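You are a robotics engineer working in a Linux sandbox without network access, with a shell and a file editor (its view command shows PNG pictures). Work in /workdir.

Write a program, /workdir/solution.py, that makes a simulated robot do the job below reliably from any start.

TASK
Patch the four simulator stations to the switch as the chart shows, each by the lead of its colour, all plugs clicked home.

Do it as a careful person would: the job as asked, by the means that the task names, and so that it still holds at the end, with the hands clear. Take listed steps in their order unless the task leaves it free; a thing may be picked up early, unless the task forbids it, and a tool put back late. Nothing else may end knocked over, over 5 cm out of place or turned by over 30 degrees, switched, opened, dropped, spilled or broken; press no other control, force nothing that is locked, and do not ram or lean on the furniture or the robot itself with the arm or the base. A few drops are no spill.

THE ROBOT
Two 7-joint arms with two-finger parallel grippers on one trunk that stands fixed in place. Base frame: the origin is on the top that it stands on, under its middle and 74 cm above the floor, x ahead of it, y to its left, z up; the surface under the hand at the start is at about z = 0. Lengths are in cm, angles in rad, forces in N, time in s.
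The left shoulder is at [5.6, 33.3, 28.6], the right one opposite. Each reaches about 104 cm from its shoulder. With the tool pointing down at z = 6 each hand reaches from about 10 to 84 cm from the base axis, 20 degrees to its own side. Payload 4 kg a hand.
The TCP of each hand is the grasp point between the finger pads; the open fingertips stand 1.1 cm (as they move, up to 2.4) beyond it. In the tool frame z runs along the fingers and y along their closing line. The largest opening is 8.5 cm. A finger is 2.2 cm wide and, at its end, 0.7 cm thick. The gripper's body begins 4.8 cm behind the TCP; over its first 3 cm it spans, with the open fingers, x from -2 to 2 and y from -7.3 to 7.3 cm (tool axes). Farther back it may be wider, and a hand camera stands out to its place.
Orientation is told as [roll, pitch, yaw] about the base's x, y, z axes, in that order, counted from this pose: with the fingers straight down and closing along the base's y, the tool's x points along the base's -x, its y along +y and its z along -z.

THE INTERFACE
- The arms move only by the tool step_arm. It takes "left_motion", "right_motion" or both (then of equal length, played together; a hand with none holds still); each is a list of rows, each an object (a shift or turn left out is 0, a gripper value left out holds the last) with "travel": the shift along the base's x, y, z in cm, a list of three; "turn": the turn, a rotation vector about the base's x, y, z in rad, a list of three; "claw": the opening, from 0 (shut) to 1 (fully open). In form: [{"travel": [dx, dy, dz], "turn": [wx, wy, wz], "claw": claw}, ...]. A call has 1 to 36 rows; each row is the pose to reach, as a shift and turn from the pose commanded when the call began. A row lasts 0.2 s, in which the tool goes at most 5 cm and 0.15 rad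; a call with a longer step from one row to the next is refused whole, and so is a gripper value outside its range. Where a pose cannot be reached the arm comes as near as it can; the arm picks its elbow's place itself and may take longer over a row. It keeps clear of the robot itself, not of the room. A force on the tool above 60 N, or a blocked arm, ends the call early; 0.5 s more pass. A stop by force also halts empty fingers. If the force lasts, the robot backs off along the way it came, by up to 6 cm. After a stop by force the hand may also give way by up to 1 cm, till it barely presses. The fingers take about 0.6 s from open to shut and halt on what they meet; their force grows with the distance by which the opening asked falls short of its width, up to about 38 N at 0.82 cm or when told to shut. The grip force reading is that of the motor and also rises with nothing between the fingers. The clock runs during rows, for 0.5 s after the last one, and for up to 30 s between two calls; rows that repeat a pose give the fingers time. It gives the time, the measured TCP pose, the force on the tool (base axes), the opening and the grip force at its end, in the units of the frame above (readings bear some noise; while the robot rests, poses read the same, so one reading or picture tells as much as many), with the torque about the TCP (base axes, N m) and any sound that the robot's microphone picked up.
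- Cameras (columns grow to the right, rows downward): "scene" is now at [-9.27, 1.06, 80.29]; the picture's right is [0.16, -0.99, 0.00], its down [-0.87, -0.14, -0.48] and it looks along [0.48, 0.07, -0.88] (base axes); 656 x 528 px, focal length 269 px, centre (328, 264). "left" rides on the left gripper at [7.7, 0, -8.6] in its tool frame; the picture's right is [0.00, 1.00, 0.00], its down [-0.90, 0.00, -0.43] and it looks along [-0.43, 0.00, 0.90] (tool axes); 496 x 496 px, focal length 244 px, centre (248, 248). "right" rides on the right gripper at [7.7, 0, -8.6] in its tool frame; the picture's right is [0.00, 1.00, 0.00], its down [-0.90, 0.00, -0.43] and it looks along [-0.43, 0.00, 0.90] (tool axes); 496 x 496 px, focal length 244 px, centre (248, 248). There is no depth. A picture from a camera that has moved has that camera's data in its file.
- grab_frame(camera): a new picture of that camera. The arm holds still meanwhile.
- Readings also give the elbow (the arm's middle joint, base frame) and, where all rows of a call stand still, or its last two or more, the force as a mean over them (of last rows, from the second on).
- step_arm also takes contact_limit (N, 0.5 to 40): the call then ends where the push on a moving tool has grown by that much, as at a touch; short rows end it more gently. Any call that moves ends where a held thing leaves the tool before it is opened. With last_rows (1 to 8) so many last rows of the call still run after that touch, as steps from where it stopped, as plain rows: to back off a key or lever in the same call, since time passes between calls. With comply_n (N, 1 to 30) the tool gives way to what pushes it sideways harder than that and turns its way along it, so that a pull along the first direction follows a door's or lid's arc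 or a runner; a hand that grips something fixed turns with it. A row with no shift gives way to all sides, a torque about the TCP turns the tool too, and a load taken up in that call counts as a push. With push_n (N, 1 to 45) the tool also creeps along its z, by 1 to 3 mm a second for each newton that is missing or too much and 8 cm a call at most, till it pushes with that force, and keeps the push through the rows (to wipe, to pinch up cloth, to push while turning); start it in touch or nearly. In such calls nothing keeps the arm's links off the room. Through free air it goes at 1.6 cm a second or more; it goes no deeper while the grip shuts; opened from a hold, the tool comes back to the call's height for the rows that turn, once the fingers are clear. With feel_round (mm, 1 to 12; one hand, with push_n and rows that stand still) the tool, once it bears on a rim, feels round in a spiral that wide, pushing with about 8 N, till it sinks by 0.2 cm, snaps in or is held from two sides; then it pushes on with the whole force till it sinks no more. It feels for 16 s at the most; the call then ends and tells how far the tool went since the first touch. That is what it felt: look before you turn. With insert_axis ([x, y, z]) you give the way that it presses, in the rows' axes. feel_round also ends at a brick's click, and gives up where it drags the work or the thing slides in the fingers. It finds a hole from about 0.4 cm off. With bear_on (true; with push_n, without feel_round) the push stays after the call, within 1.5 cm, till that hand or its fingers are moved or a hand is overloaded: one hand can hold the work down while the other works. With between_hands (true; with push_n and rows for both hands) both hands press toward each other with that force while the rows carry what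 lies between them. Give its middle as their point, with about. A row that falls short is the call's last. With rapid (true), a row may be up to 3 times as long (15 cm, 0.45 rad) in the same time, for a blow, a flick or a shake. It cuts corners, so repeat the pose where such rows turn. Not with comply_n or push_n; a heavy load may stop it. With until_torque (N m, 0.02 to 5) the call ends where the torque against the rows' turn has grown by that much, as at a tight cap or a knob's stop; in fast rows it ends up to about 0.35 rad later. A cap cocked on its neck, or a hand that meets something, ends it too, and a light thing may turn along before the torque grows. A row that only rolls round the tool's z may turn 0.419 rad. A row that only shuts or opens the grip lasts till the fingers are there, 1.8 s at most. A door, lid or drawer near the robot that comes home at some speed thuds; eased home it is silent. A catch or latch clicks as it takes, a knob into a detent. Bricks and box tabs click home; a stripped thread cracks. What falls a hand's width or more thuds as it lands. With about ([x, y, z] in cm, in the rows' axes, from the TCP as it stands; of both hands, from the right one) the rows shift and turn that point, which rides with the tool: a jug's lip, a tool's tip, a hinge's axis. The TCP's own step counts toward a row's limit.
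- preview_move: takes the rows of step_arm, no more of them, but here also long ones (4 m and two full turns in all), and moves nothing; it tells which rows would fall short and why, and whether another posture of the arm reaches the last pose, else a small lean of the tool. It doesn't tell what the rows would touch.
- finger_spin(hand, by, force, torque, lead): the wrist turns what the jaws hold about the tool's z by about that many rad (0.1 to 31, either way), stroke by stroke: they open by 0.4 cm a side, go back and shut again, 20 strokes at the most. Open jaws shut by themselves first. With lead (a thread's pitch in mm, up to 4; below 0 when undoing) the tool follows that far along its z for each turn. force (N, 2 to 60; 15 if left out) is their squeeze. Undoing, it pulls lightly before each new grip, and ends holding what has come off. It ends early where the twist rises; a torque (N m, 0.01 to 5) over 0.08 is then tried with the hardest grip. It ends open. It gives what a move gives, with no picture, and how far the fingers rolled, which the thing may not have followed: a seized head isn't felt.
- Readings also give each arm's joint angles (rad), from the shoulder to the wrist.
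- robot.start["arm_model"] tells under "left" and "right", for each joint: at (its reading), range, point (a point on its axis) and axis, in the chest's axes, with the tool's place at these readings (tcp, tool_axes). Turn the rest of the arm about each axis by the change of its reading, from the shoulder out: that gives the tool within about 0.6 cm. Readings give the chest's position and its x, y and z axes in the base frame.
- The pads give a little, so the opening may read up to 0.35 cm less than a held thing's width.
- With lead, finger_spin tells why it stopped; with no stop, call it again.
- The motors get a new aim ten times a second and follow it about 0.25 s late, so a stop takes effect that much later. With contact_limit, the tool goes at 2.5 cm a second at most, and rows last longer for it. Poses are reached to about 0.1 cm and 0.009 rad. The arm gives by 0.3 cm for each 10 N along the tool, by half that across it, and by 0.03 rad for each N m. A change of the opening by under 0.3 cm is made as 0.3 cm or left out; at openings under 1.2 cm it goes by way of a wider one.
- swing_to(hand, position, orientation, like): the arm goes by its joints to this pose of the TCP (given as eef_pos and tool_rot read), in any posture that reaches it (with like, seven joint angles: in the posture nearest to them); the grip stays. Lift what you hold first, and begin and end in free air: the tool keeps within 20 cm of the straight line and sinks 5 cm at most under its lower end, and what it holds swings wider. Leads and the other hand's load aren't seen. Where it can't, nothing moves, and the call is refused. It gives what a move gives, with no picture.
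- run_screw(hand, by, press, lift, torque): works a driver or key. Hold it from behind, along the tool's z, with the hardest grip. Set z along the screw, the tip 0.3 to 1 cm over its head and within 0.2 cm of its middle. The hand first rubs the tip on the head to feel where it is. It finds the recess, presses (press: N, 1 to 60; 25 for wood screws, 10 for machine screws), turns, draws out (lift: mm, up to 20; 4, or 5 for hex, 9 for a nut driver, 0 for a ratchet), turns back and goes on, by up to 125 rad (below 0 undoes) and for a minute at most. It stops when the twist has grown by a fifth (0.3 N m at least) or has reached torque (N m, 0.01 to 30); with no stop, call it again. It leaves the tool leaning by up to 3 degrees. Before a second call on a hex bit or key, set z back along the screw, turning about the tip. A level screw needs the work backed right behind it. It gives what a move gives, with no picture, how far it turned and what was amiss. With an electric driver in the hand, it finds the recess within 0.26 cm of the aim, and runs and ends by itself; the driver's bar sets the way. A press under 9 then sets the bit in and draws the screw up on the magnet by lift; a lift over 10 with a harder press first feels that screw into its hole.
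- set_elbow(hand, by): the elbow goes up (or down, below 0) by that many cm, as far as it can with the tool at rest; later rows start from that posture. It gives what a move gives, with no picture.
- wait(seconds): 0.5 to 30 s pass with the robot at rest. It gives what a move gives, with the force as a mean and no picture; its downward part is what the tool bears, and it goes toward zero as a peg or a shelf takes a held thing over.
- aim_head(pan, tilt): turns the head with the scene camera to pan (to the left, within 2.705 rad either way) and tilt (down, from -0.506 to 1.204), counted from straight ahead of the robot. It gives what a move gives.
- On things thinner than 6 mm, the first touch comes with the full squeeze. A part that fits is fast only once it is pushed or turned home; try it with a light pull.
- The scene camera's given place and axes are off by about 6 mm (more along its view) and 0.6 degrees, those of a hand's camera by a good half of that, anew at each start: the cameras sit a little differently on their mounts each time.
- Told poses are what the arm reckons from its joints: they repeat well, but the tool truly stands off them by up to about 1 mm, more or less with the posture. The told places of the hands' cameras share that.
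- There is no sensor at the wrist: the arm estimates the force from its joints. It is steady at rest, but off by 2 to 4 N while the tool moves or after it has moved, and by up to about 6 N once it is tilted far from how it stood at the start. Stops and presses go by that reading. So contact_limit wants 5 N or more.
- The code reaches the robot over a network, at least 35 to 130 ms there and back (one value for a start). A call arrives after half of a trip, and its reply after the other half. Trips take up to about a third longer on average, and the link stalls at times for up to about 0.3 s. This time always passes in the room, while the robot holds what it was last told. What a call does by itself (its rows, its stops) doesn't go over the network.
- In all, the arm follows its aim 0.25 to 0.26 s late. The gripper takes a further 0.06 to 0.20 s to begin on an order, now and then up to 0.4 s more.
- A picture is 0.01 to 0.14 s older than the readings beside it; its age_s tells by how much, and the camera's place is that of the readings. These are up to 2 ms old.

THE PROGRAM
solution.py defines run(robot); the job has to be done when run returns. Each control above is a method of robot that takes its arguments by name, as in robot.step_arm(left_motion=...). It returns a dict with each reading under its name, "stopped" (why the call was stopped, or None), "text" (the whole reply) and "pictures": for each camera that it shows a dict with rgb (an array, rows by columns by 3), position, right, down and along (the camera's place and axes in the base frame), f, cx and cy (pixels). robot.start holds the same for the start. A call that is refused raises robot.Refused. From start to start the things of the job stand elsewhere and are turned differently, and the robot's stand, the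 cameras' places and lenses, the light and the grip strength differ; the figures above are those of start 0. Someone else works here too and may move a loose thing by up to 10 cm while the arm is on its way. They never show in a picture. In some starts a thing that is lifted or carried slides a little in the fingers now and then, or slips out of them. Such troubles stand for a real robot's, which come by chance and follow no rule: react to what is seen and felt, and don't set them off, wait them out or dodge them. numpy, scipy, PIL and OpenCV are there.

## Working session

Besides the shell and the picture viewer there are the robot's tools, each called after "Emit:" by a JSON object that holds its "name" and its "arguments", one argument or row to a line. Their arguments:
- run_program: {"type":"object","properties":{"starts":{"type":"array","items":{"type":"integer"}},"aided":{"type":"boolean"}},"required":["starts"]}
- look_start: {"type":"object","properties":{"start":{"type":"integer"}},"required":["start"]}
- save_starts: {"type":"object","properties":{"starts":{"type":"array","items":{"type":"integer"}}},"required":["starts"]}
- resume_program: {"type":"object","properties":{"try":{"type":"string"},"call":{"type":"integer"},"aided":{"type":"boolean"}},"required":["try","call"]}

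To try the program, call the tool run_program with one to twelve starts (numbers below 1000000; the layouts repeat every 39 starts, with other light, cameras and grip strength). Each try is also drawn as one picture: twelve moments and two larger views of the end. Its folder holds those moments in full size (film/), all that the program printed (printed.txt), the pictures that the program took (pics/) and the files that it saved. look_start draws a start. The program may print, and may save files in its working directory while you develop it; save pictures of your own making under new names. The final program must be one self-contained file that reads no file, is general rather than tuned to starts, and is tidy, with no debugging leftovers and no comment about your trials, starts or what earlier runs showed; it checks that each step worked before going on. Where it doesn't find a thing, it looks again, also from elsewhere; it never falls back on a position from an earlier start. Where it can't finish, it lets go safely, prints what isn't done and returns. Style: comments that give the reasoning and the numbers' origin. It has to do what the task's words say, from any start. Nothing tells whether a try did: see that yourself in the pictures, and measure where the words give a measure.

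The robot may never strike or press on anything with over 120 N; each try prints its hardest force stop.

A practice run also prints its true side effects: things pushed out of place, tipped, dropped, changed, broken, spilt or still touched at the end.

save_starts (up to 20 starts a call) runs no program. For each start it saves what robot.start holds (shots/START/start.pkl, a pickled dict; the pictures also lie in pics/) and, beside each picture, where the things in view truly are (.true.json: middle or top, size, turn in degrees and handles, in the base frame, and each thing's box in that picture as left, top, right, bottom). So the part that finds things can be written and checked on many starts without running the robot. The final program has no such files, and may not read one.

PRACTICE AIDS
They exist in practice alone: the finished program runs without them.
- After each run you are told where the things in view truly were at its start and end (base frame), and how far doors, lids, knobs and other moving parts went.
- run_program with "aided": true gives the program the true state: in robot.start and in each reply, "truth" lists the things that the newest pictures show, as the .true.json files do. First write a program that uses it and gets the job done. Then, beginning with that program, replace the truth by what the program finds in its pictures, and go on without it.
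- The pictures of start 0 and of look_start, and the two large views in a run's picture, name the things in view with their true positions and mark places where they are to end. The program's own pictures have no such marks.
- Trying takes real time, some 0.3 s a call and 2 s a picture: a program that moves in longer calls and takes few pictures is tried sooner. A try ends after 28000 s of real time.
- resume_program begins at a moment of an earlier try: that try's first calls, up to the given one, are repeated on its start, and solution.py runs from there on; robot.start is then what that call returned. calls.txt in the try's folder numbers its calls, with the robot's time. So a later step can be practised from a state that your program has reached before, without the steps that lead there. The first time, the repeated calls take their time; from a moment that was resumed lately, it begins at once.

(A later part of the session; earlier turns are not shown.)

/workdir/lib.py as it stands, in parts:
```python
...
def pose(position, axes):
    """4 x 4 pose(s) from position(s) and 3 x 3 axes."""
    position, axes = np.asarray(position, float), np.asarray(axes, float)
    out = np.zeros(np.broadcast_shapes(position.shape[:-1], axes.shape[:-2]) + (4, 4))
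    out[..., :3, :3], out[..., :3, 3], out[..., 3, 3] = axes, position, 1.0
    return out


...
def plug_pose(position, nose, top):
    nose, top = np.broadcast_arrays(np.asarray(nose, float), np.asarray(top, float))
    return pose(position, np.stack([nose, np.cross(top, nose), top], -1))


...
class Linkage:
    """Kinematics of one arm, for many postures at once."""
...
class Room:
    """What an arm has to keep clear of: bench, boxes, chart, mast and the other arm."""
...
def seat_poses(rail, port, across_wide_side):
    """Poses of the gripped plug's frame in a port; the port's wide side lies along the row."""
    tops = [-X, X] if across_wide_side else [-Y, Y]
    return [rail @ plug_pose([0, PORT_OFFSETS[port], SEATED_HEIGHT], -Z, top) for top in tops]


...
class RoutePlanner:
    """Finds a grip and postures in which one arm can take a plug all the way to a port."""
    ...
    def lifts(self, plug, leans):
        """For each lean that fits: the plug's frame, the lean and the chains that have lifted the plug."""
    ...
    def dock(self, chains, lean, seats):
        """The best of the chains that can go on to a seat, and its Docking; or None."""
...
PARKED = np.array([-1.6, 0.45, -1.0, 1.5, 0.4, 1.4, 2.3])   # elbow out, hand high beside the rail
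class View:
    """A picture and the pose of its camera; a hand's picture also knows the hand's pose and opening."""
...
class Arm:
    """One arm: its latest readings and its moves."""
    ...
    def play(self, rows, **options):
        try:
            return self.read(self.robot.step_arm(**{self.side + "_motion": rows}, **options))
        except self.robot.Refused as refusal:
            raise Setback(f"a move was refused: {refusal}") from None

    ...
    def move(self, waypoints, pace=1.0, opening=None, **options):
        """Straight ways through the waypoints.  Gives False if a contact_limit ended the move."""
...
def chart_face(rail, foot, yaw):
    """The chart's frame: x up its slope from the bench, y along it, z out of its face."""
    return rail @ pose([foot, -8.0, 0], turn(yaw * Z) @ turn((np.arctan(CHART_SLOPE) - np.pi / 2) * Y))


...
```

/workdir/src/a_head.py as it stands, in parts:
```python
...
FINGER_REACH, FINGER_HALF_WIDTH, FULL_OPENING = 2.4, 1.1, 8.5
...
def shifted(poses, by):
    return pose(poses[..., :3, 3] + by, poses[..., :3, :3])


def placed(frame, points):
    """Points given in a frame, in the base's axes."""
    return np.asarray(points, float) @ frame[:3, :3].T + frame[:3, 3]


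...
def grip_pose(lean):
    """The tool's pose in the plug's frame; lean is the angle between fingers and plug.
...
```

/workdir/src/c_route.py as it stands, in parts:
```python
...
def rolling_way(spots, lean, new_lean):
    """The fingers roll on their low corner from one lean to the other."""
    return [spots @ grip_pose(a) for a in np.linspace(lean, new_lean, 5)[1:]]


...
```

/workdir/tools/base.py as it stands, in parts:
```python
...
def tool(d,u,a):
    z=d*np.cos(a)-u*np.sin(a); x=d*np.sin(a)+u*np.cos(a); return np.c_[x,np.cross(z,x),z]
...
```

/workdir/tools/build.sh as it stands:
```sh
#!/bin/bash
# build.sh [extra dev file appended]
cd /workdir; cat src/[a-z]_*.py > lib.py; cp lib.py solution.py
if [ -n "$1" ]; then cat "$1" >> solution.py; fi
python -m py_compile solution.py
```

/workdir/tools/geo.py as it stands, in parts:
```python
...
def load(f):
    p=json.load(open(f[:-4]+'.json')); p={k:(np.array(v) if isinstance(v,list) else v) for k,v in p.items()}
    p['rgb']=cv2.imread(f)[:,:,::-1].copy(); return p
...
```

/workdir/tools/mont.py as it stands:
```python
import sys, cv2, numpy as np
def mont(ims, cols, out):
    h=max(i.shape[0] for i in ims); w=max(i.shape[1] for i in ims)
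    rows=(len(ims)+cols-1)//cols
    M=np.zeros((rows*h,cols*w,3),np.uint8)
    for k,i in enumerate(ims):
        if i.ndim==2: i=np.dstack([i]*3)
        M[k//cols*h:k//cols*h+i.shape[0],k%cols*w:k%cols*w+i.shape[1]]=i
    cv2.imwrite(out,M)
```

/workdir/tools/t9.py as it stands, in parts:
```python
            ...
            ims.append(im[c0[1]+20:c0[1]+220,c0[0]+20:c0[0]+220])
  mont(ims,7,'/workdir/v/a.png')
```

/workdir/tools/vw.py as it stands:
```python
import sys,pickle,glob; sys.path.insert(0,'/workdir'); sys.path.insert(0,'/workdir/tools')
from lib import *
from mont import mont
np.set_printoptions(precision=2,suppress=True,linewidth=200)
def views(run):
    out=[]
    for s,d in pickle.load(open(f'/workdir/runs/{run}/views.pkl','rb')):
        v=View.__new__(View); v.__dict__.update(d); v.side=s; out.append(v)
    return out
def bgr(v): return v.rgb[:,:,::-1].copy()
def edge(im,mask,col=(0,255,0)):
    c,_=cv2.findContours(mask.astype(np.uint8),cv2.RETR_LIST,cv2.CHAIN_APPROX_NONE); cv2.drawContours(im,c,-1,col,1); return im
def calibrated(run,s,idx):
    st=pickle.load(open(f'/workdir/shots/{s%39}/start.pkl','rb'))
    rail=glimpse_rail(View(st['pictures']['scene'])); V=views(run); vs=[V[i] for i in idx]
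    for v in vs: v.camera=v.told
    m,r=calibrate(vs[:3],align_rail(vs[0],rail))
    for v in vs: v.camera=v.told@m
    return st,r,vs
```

View /workdir/runs/011_start13/film.png

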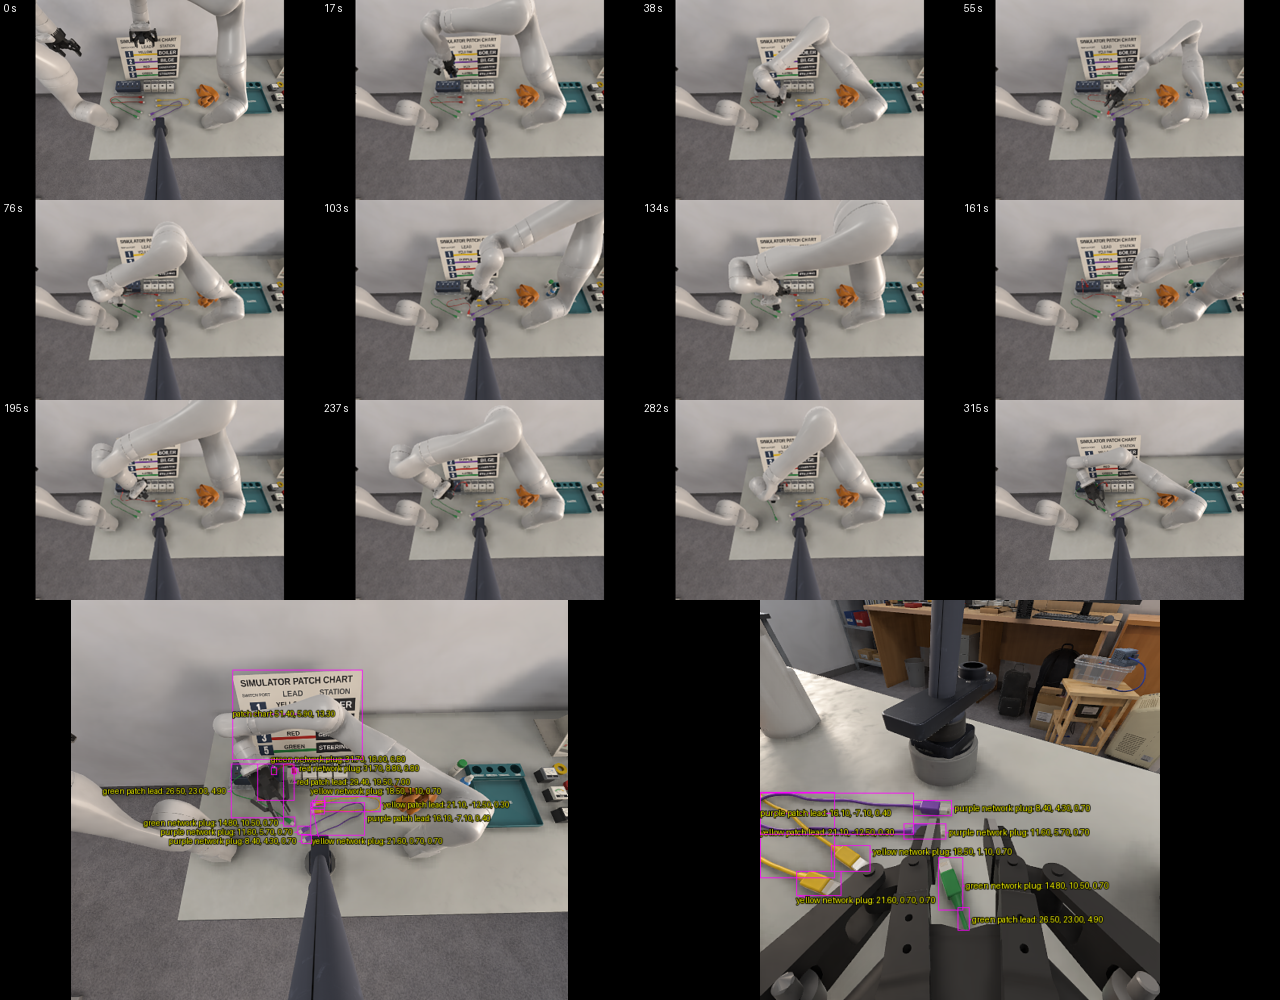

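```bash
cd /workdir && cat > tools/lg.sh <<'E'
#!/bin/bash
# lg.sh RUN [regex] [width]
grep -E '^ *[0-9]+\.[0-9] #' /workdir/runs/$1/log.txt | grep -E "${2:-.}" | sed -e 's/array//g; s/; the commanded pose is now the measured one//; s/stopped in row//; s/ the right tool went since the first touch//; s/it sank and bears again, or is held from two sides/sank/; s/{.push_n[^}]*}/FEEL/; s/  */ /g; s/ (0\.[0-9]s)$//' | cut -c1-${3:-260}
E
chmod +x tools/lg.sh; tools/lg.sh 011_start1; cat > tools/sv.py <<'E'
# sv.py RUN 'idx list (1-based as in the log: vN = picture N)' cols scale [crop x0,y0,x1,y1]
from vw import *
ims=[]
cols=int(sys.argv[2]); k=float(sys.argv[3]); crop=eval(sys.argv[4]) if len(sys.argv)>4 else (0,0,496,496)
for item in sys.argv[1].split(';'):
    run,idx=item.split(':'); V=views(run)
    for i in eval('['+idx+']'):
        im=bgr(V[i-1 if i>0 else i])[crop[1]:crop[3],crop[0]:crop[2]]
        im=cv2.resize(im,None,fx=k,fy=k,interpolation=cv2.INTER_AREA if k<1 else cv2.INTER_CUBIC); cv2.putText(im,f'{run[9:]}:{i}',(3,14),0,.5,(0,0,255),2); ims.append(im)
mont(ims,cols,'/workdir/v/a.png')
E
python tools/sv.py '011_start13:10,11,12,16,17,18,33,34,35,46,47,48,49,50,56,57' 6 1.3 148,190,348,420
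```

```text
 16.6 #10 v3 survey right [41.73 21.06] (1.0s)
 22.1 #14 v5 study_chart {'green': (4, 7), 'red': (2, 5), 'yellow': (0, 6), 'purple': (1, 8)} (1.0s)
 26.3 #18 v7 look_for red ['[33.86 24.63 0.88] nose[ 0.16 -0.99 0.05] roll87', '[29.95 25.54 0.84] nose[ 0.16 -0.99 -0.05] roll5'] T[(([30.1, 24.8, 0.7]), -173.0, 90), (([34. , 23.9, 0.7]), -171.0, 90)] (1.2s)
 26.3 #18 v7 best_route right port 2 lean 80 cost 7.2 lay [31.22 23.81 0.65] nose[0.85 0.52 0. ] roll0 sw 2.0 lean 30 seat[-1. -0.] swivel 2.6
 39.2 #22 v8 look_again [30.02 25.57 0.56] nose[ 0.15 -0.99 -0.06] roll0 mis 0.12
 40.9 #24 v9 look_again [30.03 25.59 0.53] nose[ 0.15 -0.98 -0.12] roll-1 mis 0.13
 44.0 #26 v9 close_on w 1.41 tip[ 0.02 -0. -0.2 ] lean79.8
 45.5 #28 v10 check_hold tip[ 0.05 -0.04 -0.15] lean78.1 mis 0.10 at [30.22 24.98 8.98] T[(([30.2, 24.8, 9.3]), -172.0, 90)]
 55.8 #34 v12 look_again [31.84 23.95 1.32] nose[ 0.88 0.42 -0.22] roll-0 mis 0.11
 58.7 #36 v12 close_on w 1.41 tip[ 0.32 -0. 0.52] lean30.1
 60.4 #38 v13 check_hold tip[0.05 0.05 0.59] lean27.2 mis 0.12 at [32.62 24.24 8.85] T[(([32.6, 24.3, 8.6]), -66.0, 79)]
 64.6 #39 v13 SETBACK in push_home : the right arm fell short of its way
 65.6 #40 v13 SETBACK in let_go : the right arm fell short of its way
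 65.6 #40 v13 CRASH Traceback (most recent call last):
 65.6 #40 v13 END
```

View /workdir/v/a.png

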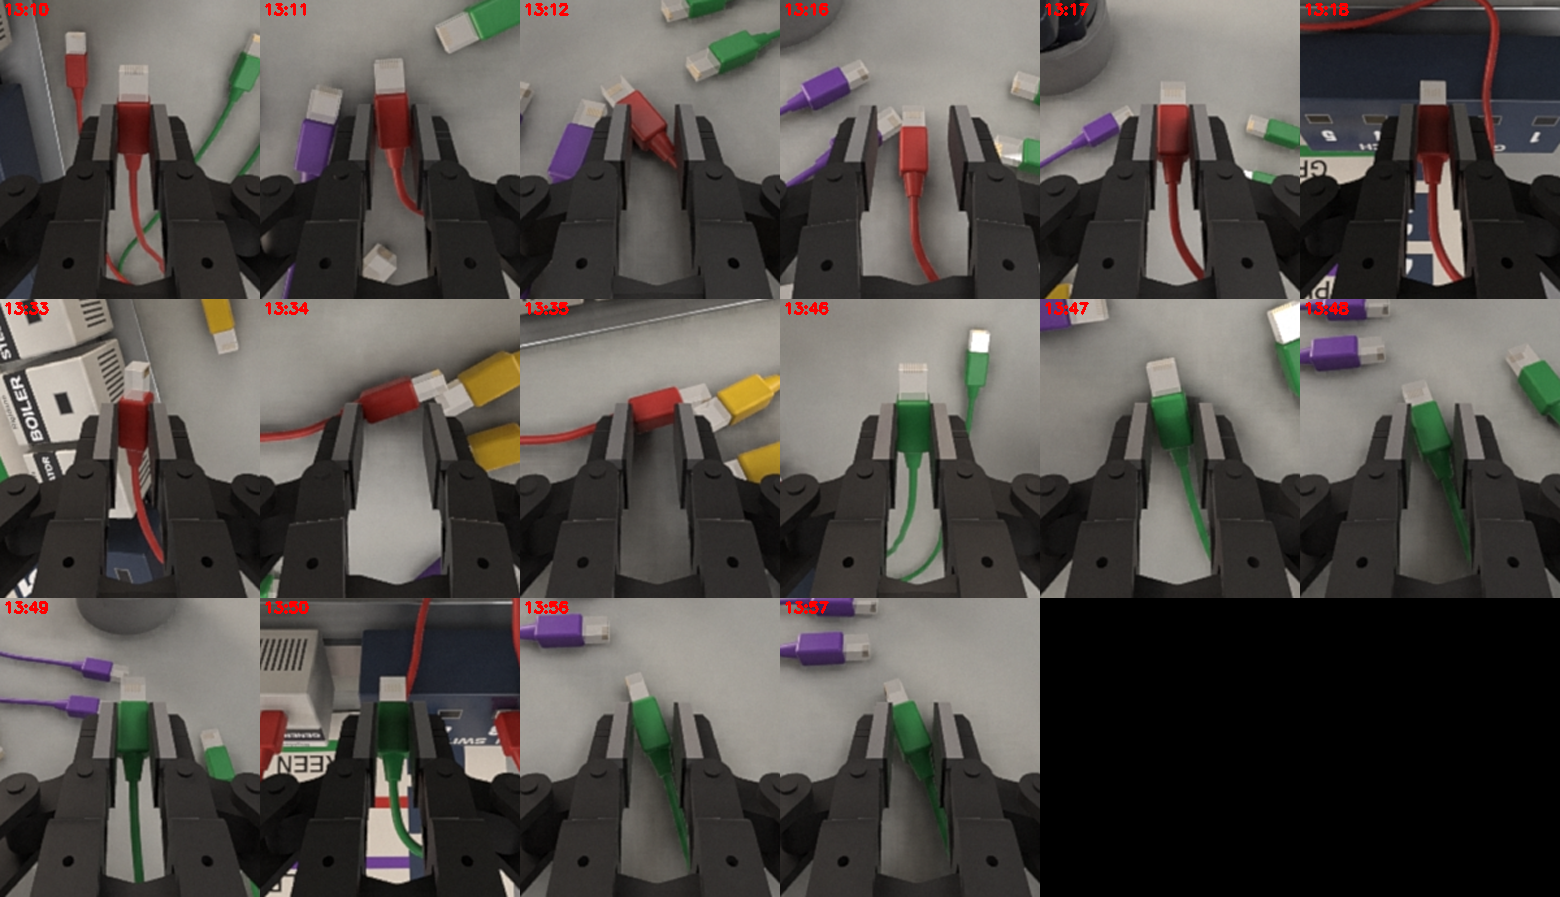

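```bash
cd /workdir && sed -n '26,36p' runs/011_start13/calls.txt | tr '\n' ';'; cd tools; python - <<'E'
from vw import *
V=views('011_start13')
for i in (10,11,12,33,34,35,47,48,56,57):
    v=V[i-1]; print(i,v.opening,placed(v.tool,[0,0,2.4]),v.tool[:3,1])
E
cat > /workdir/tools/dev_x.py <<'E'

import pickle
def run(robot):
    np.set_printoptions(precision=2,suppress=True,linewidth=200)
    arm=Arm(robot,'right'); LOG=[]
    def show(tag,r): print(tag,'w',arm.opening,'F',r['right_grip_force'],arm.force,r['stopped'],placed(arm.tool,[0,0,2.4]))
    def pic():
        r=robot.grab_frame(camera='right'); LOG.append(View(r['pictures']['right'],np.eye(4),arm.tool,arm.opening))
        T=sorted([t for t in r['truth'] if t['name']=='red network plug'],key=lambda t:np.linalg.norm(t['centre']-arm.tool[:3,3]))
        print('   T',[(t['centre'],t['yaw'],t['tilt']) for t in T[:1]])
    pic(); w=arm.opening; print(w)
    spot=arm.tool@np.linalg.inv(grip_pose(np.radians(80)))
    for d in (-0.3,-0.08,0.0,0.06):
        show('to %.2f'%(w+d),arm.play([{'claw':(w+d)/FULL_OPENING}]))
        if d<0.05: show('shut',arm.play([{'claw':0}]))
    pic()
    arm.move([shifted(t,0.1*Z) for t in rolling_way(spot,np.radians(80),np.radians(30))]); print(arm.opening); pic()
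    arm.move([shifted(spot@grip_pose(np.radians(30)),-0.15*Z)]); pic()
    show('shut',arm.play([{'claw':0}])); pic()
    pickle.dump([('right', dict(rgb=v.rgb, told=v.told, camera=v.camera, focal=v.focal, centre=v.centre, tool=v.tool, opening=v.opening)) for v in LOG], open('views.pkl', 'wb'))
E
/workdir/tools/build.sh tools/dev_x.py
```

```text
26 41.1 s step_arm;27 41.1 s grab_frame;28 44.2 s step_arm;29 47.2 s step_arm;30 48.4 s step_arm;31 49.6 s step_arm;32 49.6 s grab_frame;33 52.0 s step_arm;34 52.1 s grab_frame;35 53.4 s step_arm;36 54.9 s step_arm;10 1.4 [21.63 13.32  9.  ] [-1.    0.09 -0.04]
11 1.57 [14.19  8.21  0.59] [ 0.75  0.66 -0.  ]
12 1.84 [13.96  8.4   1.36] [ 0.75  0.66 -0.  ]
33 1.43 [25.93  3.56  9.27] [-0.89  0.28 -0.37]
34 2.73 [21.2   4.69  1.11] [-0.29 -0.96 -0.  ]
35 1.76 [21.5   4.58  1.14] [-0.27 -0.96  0.01]
47 1.81 [14.17 11.73  0.59] [-0.39  0.92  0.  ]
48 1.81 [13.89 11.52  1.36] [-0.39  0.92 -0.  ]
56 1.67 [14.22 11.77  1.5 ] [-0.46  0.89 -0.  ]
57 1.73 [13.83 11.49  1.37] [-0.45  0.89 -0.01]
```

Emit:
{"name": "resume_program", "arguments": {
  "try": "011_start13",
  "call": 30,
  "aided": true
}}

```text
start 13: the program ran to its end; ended at 62 s after 15 calls; force stops 0; side effects: net lead red is still touched; picture: runs/012_start13/film.png
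truly, at the start (base frame, cm): red patch lead middle [23.9, 26.5, 0.4]; red network plug middle [21.5, 12.7, 0.7], turned 175.0 degrees; red network plug middle [25.7, 13.4, 0.7], turned 178.0 degrees; yellow patch lead middle [21.1, -12.3, 0.3]; yellow network plug middle [18.5, 1.2, 0.7], turned 2.0 degrees; yellow network plug middle [22.7, 1.4, 0.7], turned 2.0 degrees; green patch lead middle [18.7, 27.0, 0.3]; green network plug middle [10.5, 16.2, 0.7], turned 152.0 degrees; green network plug middle [14.1, 14.0, 0.7], turned 158.0 degrees; purple patch lead middle [16.1, -7.0, 0.4]; purple network plug middle [8.4, 4.3, 0.7], turned 25.0 degrees; purple network plug middle [12.2, 6.1, 0.7], turned 25.0 degrees; patch chart middle [51.4, 5.9, 13.3], turned -88.0 degrees
truly, at the end (base frame, cm): red patch lead middle [23.8, 12.7, 0.3]; red network plug middle [12.5, 10.3, 0.7], turned 41.0 degrees; yellow patch lead middle [21.1, -12.3, 0.3]; green patch lead middle [18.7, 27.0, 0.3]; green network plug middle [10.5, 16.2, 0.7], turned 152.0 degrees; green network plug middle [14.1, 14.0, 0.7], turned 158.0 degrees; purple patch lead middle [16.1, -7.1, 0.4]; purple network plug middle [8.4, 4.3, 0.7], turned 25.0 degrees; purple network plug middle [11.9, 5.9, 0.7], turned 28.0 degrees; patch chart middle [51.4, 5.9, 13.3], turned -88.0 degrees; orange cloth middle [24.7, -35.3, 1.9], its own corners [[17.6, -29.1, 2.8], [22.4, -35.0, 0.1], [20.6, -41.3, 0.1], [31.6, -28.2, 0.1]], 27% lying open
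   T [([13.8, 8.8, 0.9], 41.0, 97)]
1.43
to 1.13 w 1.43 F 17.5 [ 0.2  0.  -0.9] None [14.19  8.21  0.58]
shut w 1.43 F 29.0 [ 0.2  0.  -1.1] None [14.19  8.21  0.57]
to 1.35 w 1.4 F 1.9 [-0.1 -0.4  0.1] None [14.18  8.21  0.61]
shut w 1.4 F 26.2 [ 0.4 -0.6 -0.5] None [14.18  8.2   0.61]
to 1.43 w 1.49 F 1.1 [ 0.  -0.2 -0.4] None [14.18  8.19  0.61]
shut w 1.4 F 22.8 [-0.2 -0.3 -0.5] None [14.19  8.19  0.61]
to 1.49 w 1.51 F 0.8 [-0.2 -0.4 -0.9] None [14.18  8.19  0.6 ]
   T [([12.4, 9.7, 0.7], 56.0, 89)]
1.51
   T [([11.4, 8.5, 0.7], 79.0, 89)]
   T [([11.4, 8.5, 0.7], 79.0, 90)]
shut w 0.27 F 28.3 [-1.6 -1.1 -1.1] None [14.03  8.37  1.16]
   T [([12.5, 10.3, 0.7], 41.0, 91)]
```

```bash
cd /workdir && python tools/sv.py '012_start13:1,2,3,4,5' 5 1.5 148,190,348,420
```

```text
(no output)
```

View /workdir/v/a.png

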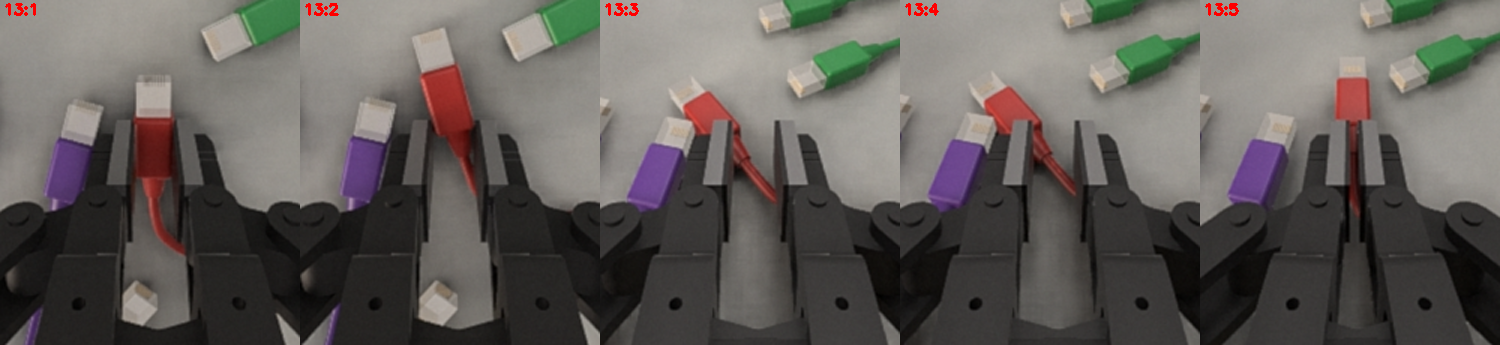

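```bash
cd /workdir
cat > tools/test_plan.py <<'E'
import sys,pickle,json,time; sys.path.insert(0,'/workdir')
import lib
from lib import *
rough=pickle.load(open('/workdir/rough.pkl','rb')); rough[31]=(42,52.8)
WANT={'yellow':(0,6),'purple':(1,8),'red':(2,5),'green':(4,7)}
def setup(s):
    st=pickle.load(open(f'/workdir/shots/{s}/start.pkl','rb'))
    T=json.load(open(f'/workdir/shots/{s}/pics/000_scene.true.json'))['things']
    row=min([31.7,36.7,41.7],key=lambda v:abs(v-rough[s][0])); yc=rough[s][1]
    rail=pose([row,yc-6.8,0],np.eye(3))
    L={k:Linkage(st['arm_model'][k],np.array(st['chest position'])) for k in('left','right')}
    plugs=[]
    for t in T:
        if 'plug' in t['name']:
            a=np.radians(t['yaw']+90); n=np.array([np.cos(a),np.sin(a),0])
            c=np.array(t['centre'])-.65*n; c[2]=.65
            plugs.append((t['name'].split()[0],plug_pose(c,n,Z)))
    return st,rail,L,plugs
def room(rail,L,k,filled=()):
    return Room(rail,chart_face(rail,8.5,0),filled,L[k],L['left' if k=='right' else 'right'],PARKED)
if __name__=='__main__':
  for s in eval(sys.argv[1]):
    st,rail,L,plugs=setup(s); print('start',s,rail[:2,3].round(1))
    for col,P in plugs[::2]:
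        line=f'  {col:7s}{np.round(P[:2,3])} {np.degrees(np.arctan2(P[1,0],P[0,0])):.0f}'
        for k in L:
            pl=RoutePlanner(room(rail,L,k),np.array(st[k+'_joint angles']),None,None)
            ok=[];d={p:[] for p in WANT[col]}
            for frame,lean,ch in pl.lifts(P,np.radians([24,30,38,46,54,62,70])):
                ok.append(round(np.degrees(lean)))
                for p in d:
                    if pl.dock(ch,lean,seat_poses(rail,p,True)): d[p].append(ok[-1])
            line+=f' | {k[0]} pick>={min(ok,default=None)} {d}'
        print(line,flush=True)
E
tools/build.sh; python tools/test_plan.py '[0,1,13,18,31]'; python - <<'E'
import pickle,numpy as np
r=pickle.load(open('/workdir/rough.pkl','rb'))
print(sorted([(round(v[0]),round(v[1]-6.8),k) for k,v in r.items()]))
E
```

```text
start 0 [41.7 10.2]
  red    [30. 14.] -95 | l pick>=24 {2: [24], 5: [24, 30, 38, 46, 54, 62, 70]} | r pick>=54 {2: [54, 70], 5: [54, 62, 70]}
  yellow [30. -3.] 94 | l pick>=38 {0: [], 6: [38, 46, 54, 62, 70]} | r pick>=24 {0: [38, 46], 6: [38, 46, 54, 62, 70]}
  green  [21. 13.] -81 | l pick>=None {4: [], 7: []} | r pick>=54 {4: [54, 62, 70], 7: []}
  purple [27.  2.] 99 | l pick>=30 {1: [], 8: [38, 46, 54, 62, 70]} | r pick>=38 {1: [38, 46, 54, 62], 8: []}
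start 1 [41.7 21.7]
  red    [30. 25.] -83 | l pick>=24 {2: [24, 30], 5: [24, 30]} | r pick>=70 {2: [], 5: [70]}
  yellow [29. 16.] 89 | l pick>=24 {0: [24, 30], 6: [24, 30, 38]} | r pick>=24 {0: [30, 38], 6: [24, 30, 38, 46, 54, 62, 70]}
  green  [24. 32.] -90 | l pick>=24 {4: [24, 30], 7: [24, 30, 38, 46, 54, 62, 70]} | r pick>=None {4: [], 7: []}
  purple [24. -2.] 113 | l pick>=46 {1: [], 8: [46, 54]} | r pick>=30 {1: [30, 38], 8: [30, 38, 46, 54, 62]}
start 13 [31.7 15.4]
  red    [22. 13.] -95 | l pick>=None {2: [], 5: []} | r pick>=54 {2: [70], 5: [54]}
  yellow [19.  1.] 92 | l pick>=30 {0: [30], 6: [30, 38, 46]} | r pick>=54 {0: [], 6: []}
  green  [11. 17.] -118 | l pick>=None {4: [], 7: []} | r pick>=54 {4: [54, 62, 70], 7: []}
  purple [9. 4.] 115 | l pick>=24 {1: [24, 30], 8: [24, 30, 38, 46, 54]} | r pick>=46 {1: [], 8: []}
start 18 [36.7 11. ]
  red    [24. 16.] -80 | l pick>=70 {2: [], 5: []} | r pick>=54 {2: [62, 70], 5: [54]}
  yellow [26.  2.] 93 | l pick>=30 {0: [30], 6: [30, 38, 46, 54]} | r pick>=30 {0: [30, 38], 6: [30, 38, 46, 54]}
  green  [14. 16.] -96 | l pick>=None {4: [], 7: []} | r pick>=62 {4: [62, 70], 7: []}
  purple [14.  5.] 62 | l pick>=46 {1: [], 8: [46, 54, 62, 70]} | r pick>=70 {1: [70], 8: []}
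start 31 [41.7 46. ]
  red    [31. 46.] -83 | l pick>=24 {2: [24, 30], 5: [24, 30]} | r pick>=None {2: [], 5: []}
  yellow [31. 29.] 84 | l pick>=30 {0: [30, 38, 46, 54, 62, 70], 6: [30]} | r pick>=30 {0: [], 6: [30, 38]}
  green  [22. 48.] -64 | l pick>=24 {4: [24, 30], 7: []} | r pick>=None {4: [], 7: []}
  purple [24. 32.] 79 | l pick>=24 {1: [24, 30, 38], 8: []} | r pick>=24 {1: [], 8: [24, 30, 38, 46]}
[(31, 16, 17), (32, 17, 28), (33, -44, 31), (33, 15, 13), (36, 10, 2), (36, 10, 6), (36, 10, 7), (36, 10, 10), (36, 11, 11), (36, 11, 32), (36, 11, 37), (36, 11, 38), (36, 12, 4), (36, 13, 30), (37, 11, 15), (37, 11, 21), (37, 11, 27), (37, 11, 33), (37, 12, 16), (38, 11, 5), (38, 11, 18), (38, 12, 3), (39, 15, 20), (40, 11, 12), (40, 11, 24), (40, 15, 36), (41, 10, 0), (41, 11, 34), (41, 12, 19), (41, 17, 23), (42, 11, 25), (42, 15, 22), (42, 15, 35), (42, 16, 8), (42, 16, 26), (42, 16, 29), (42, 22, 1), (43, 16, 9), (43, 16, 14)]
```

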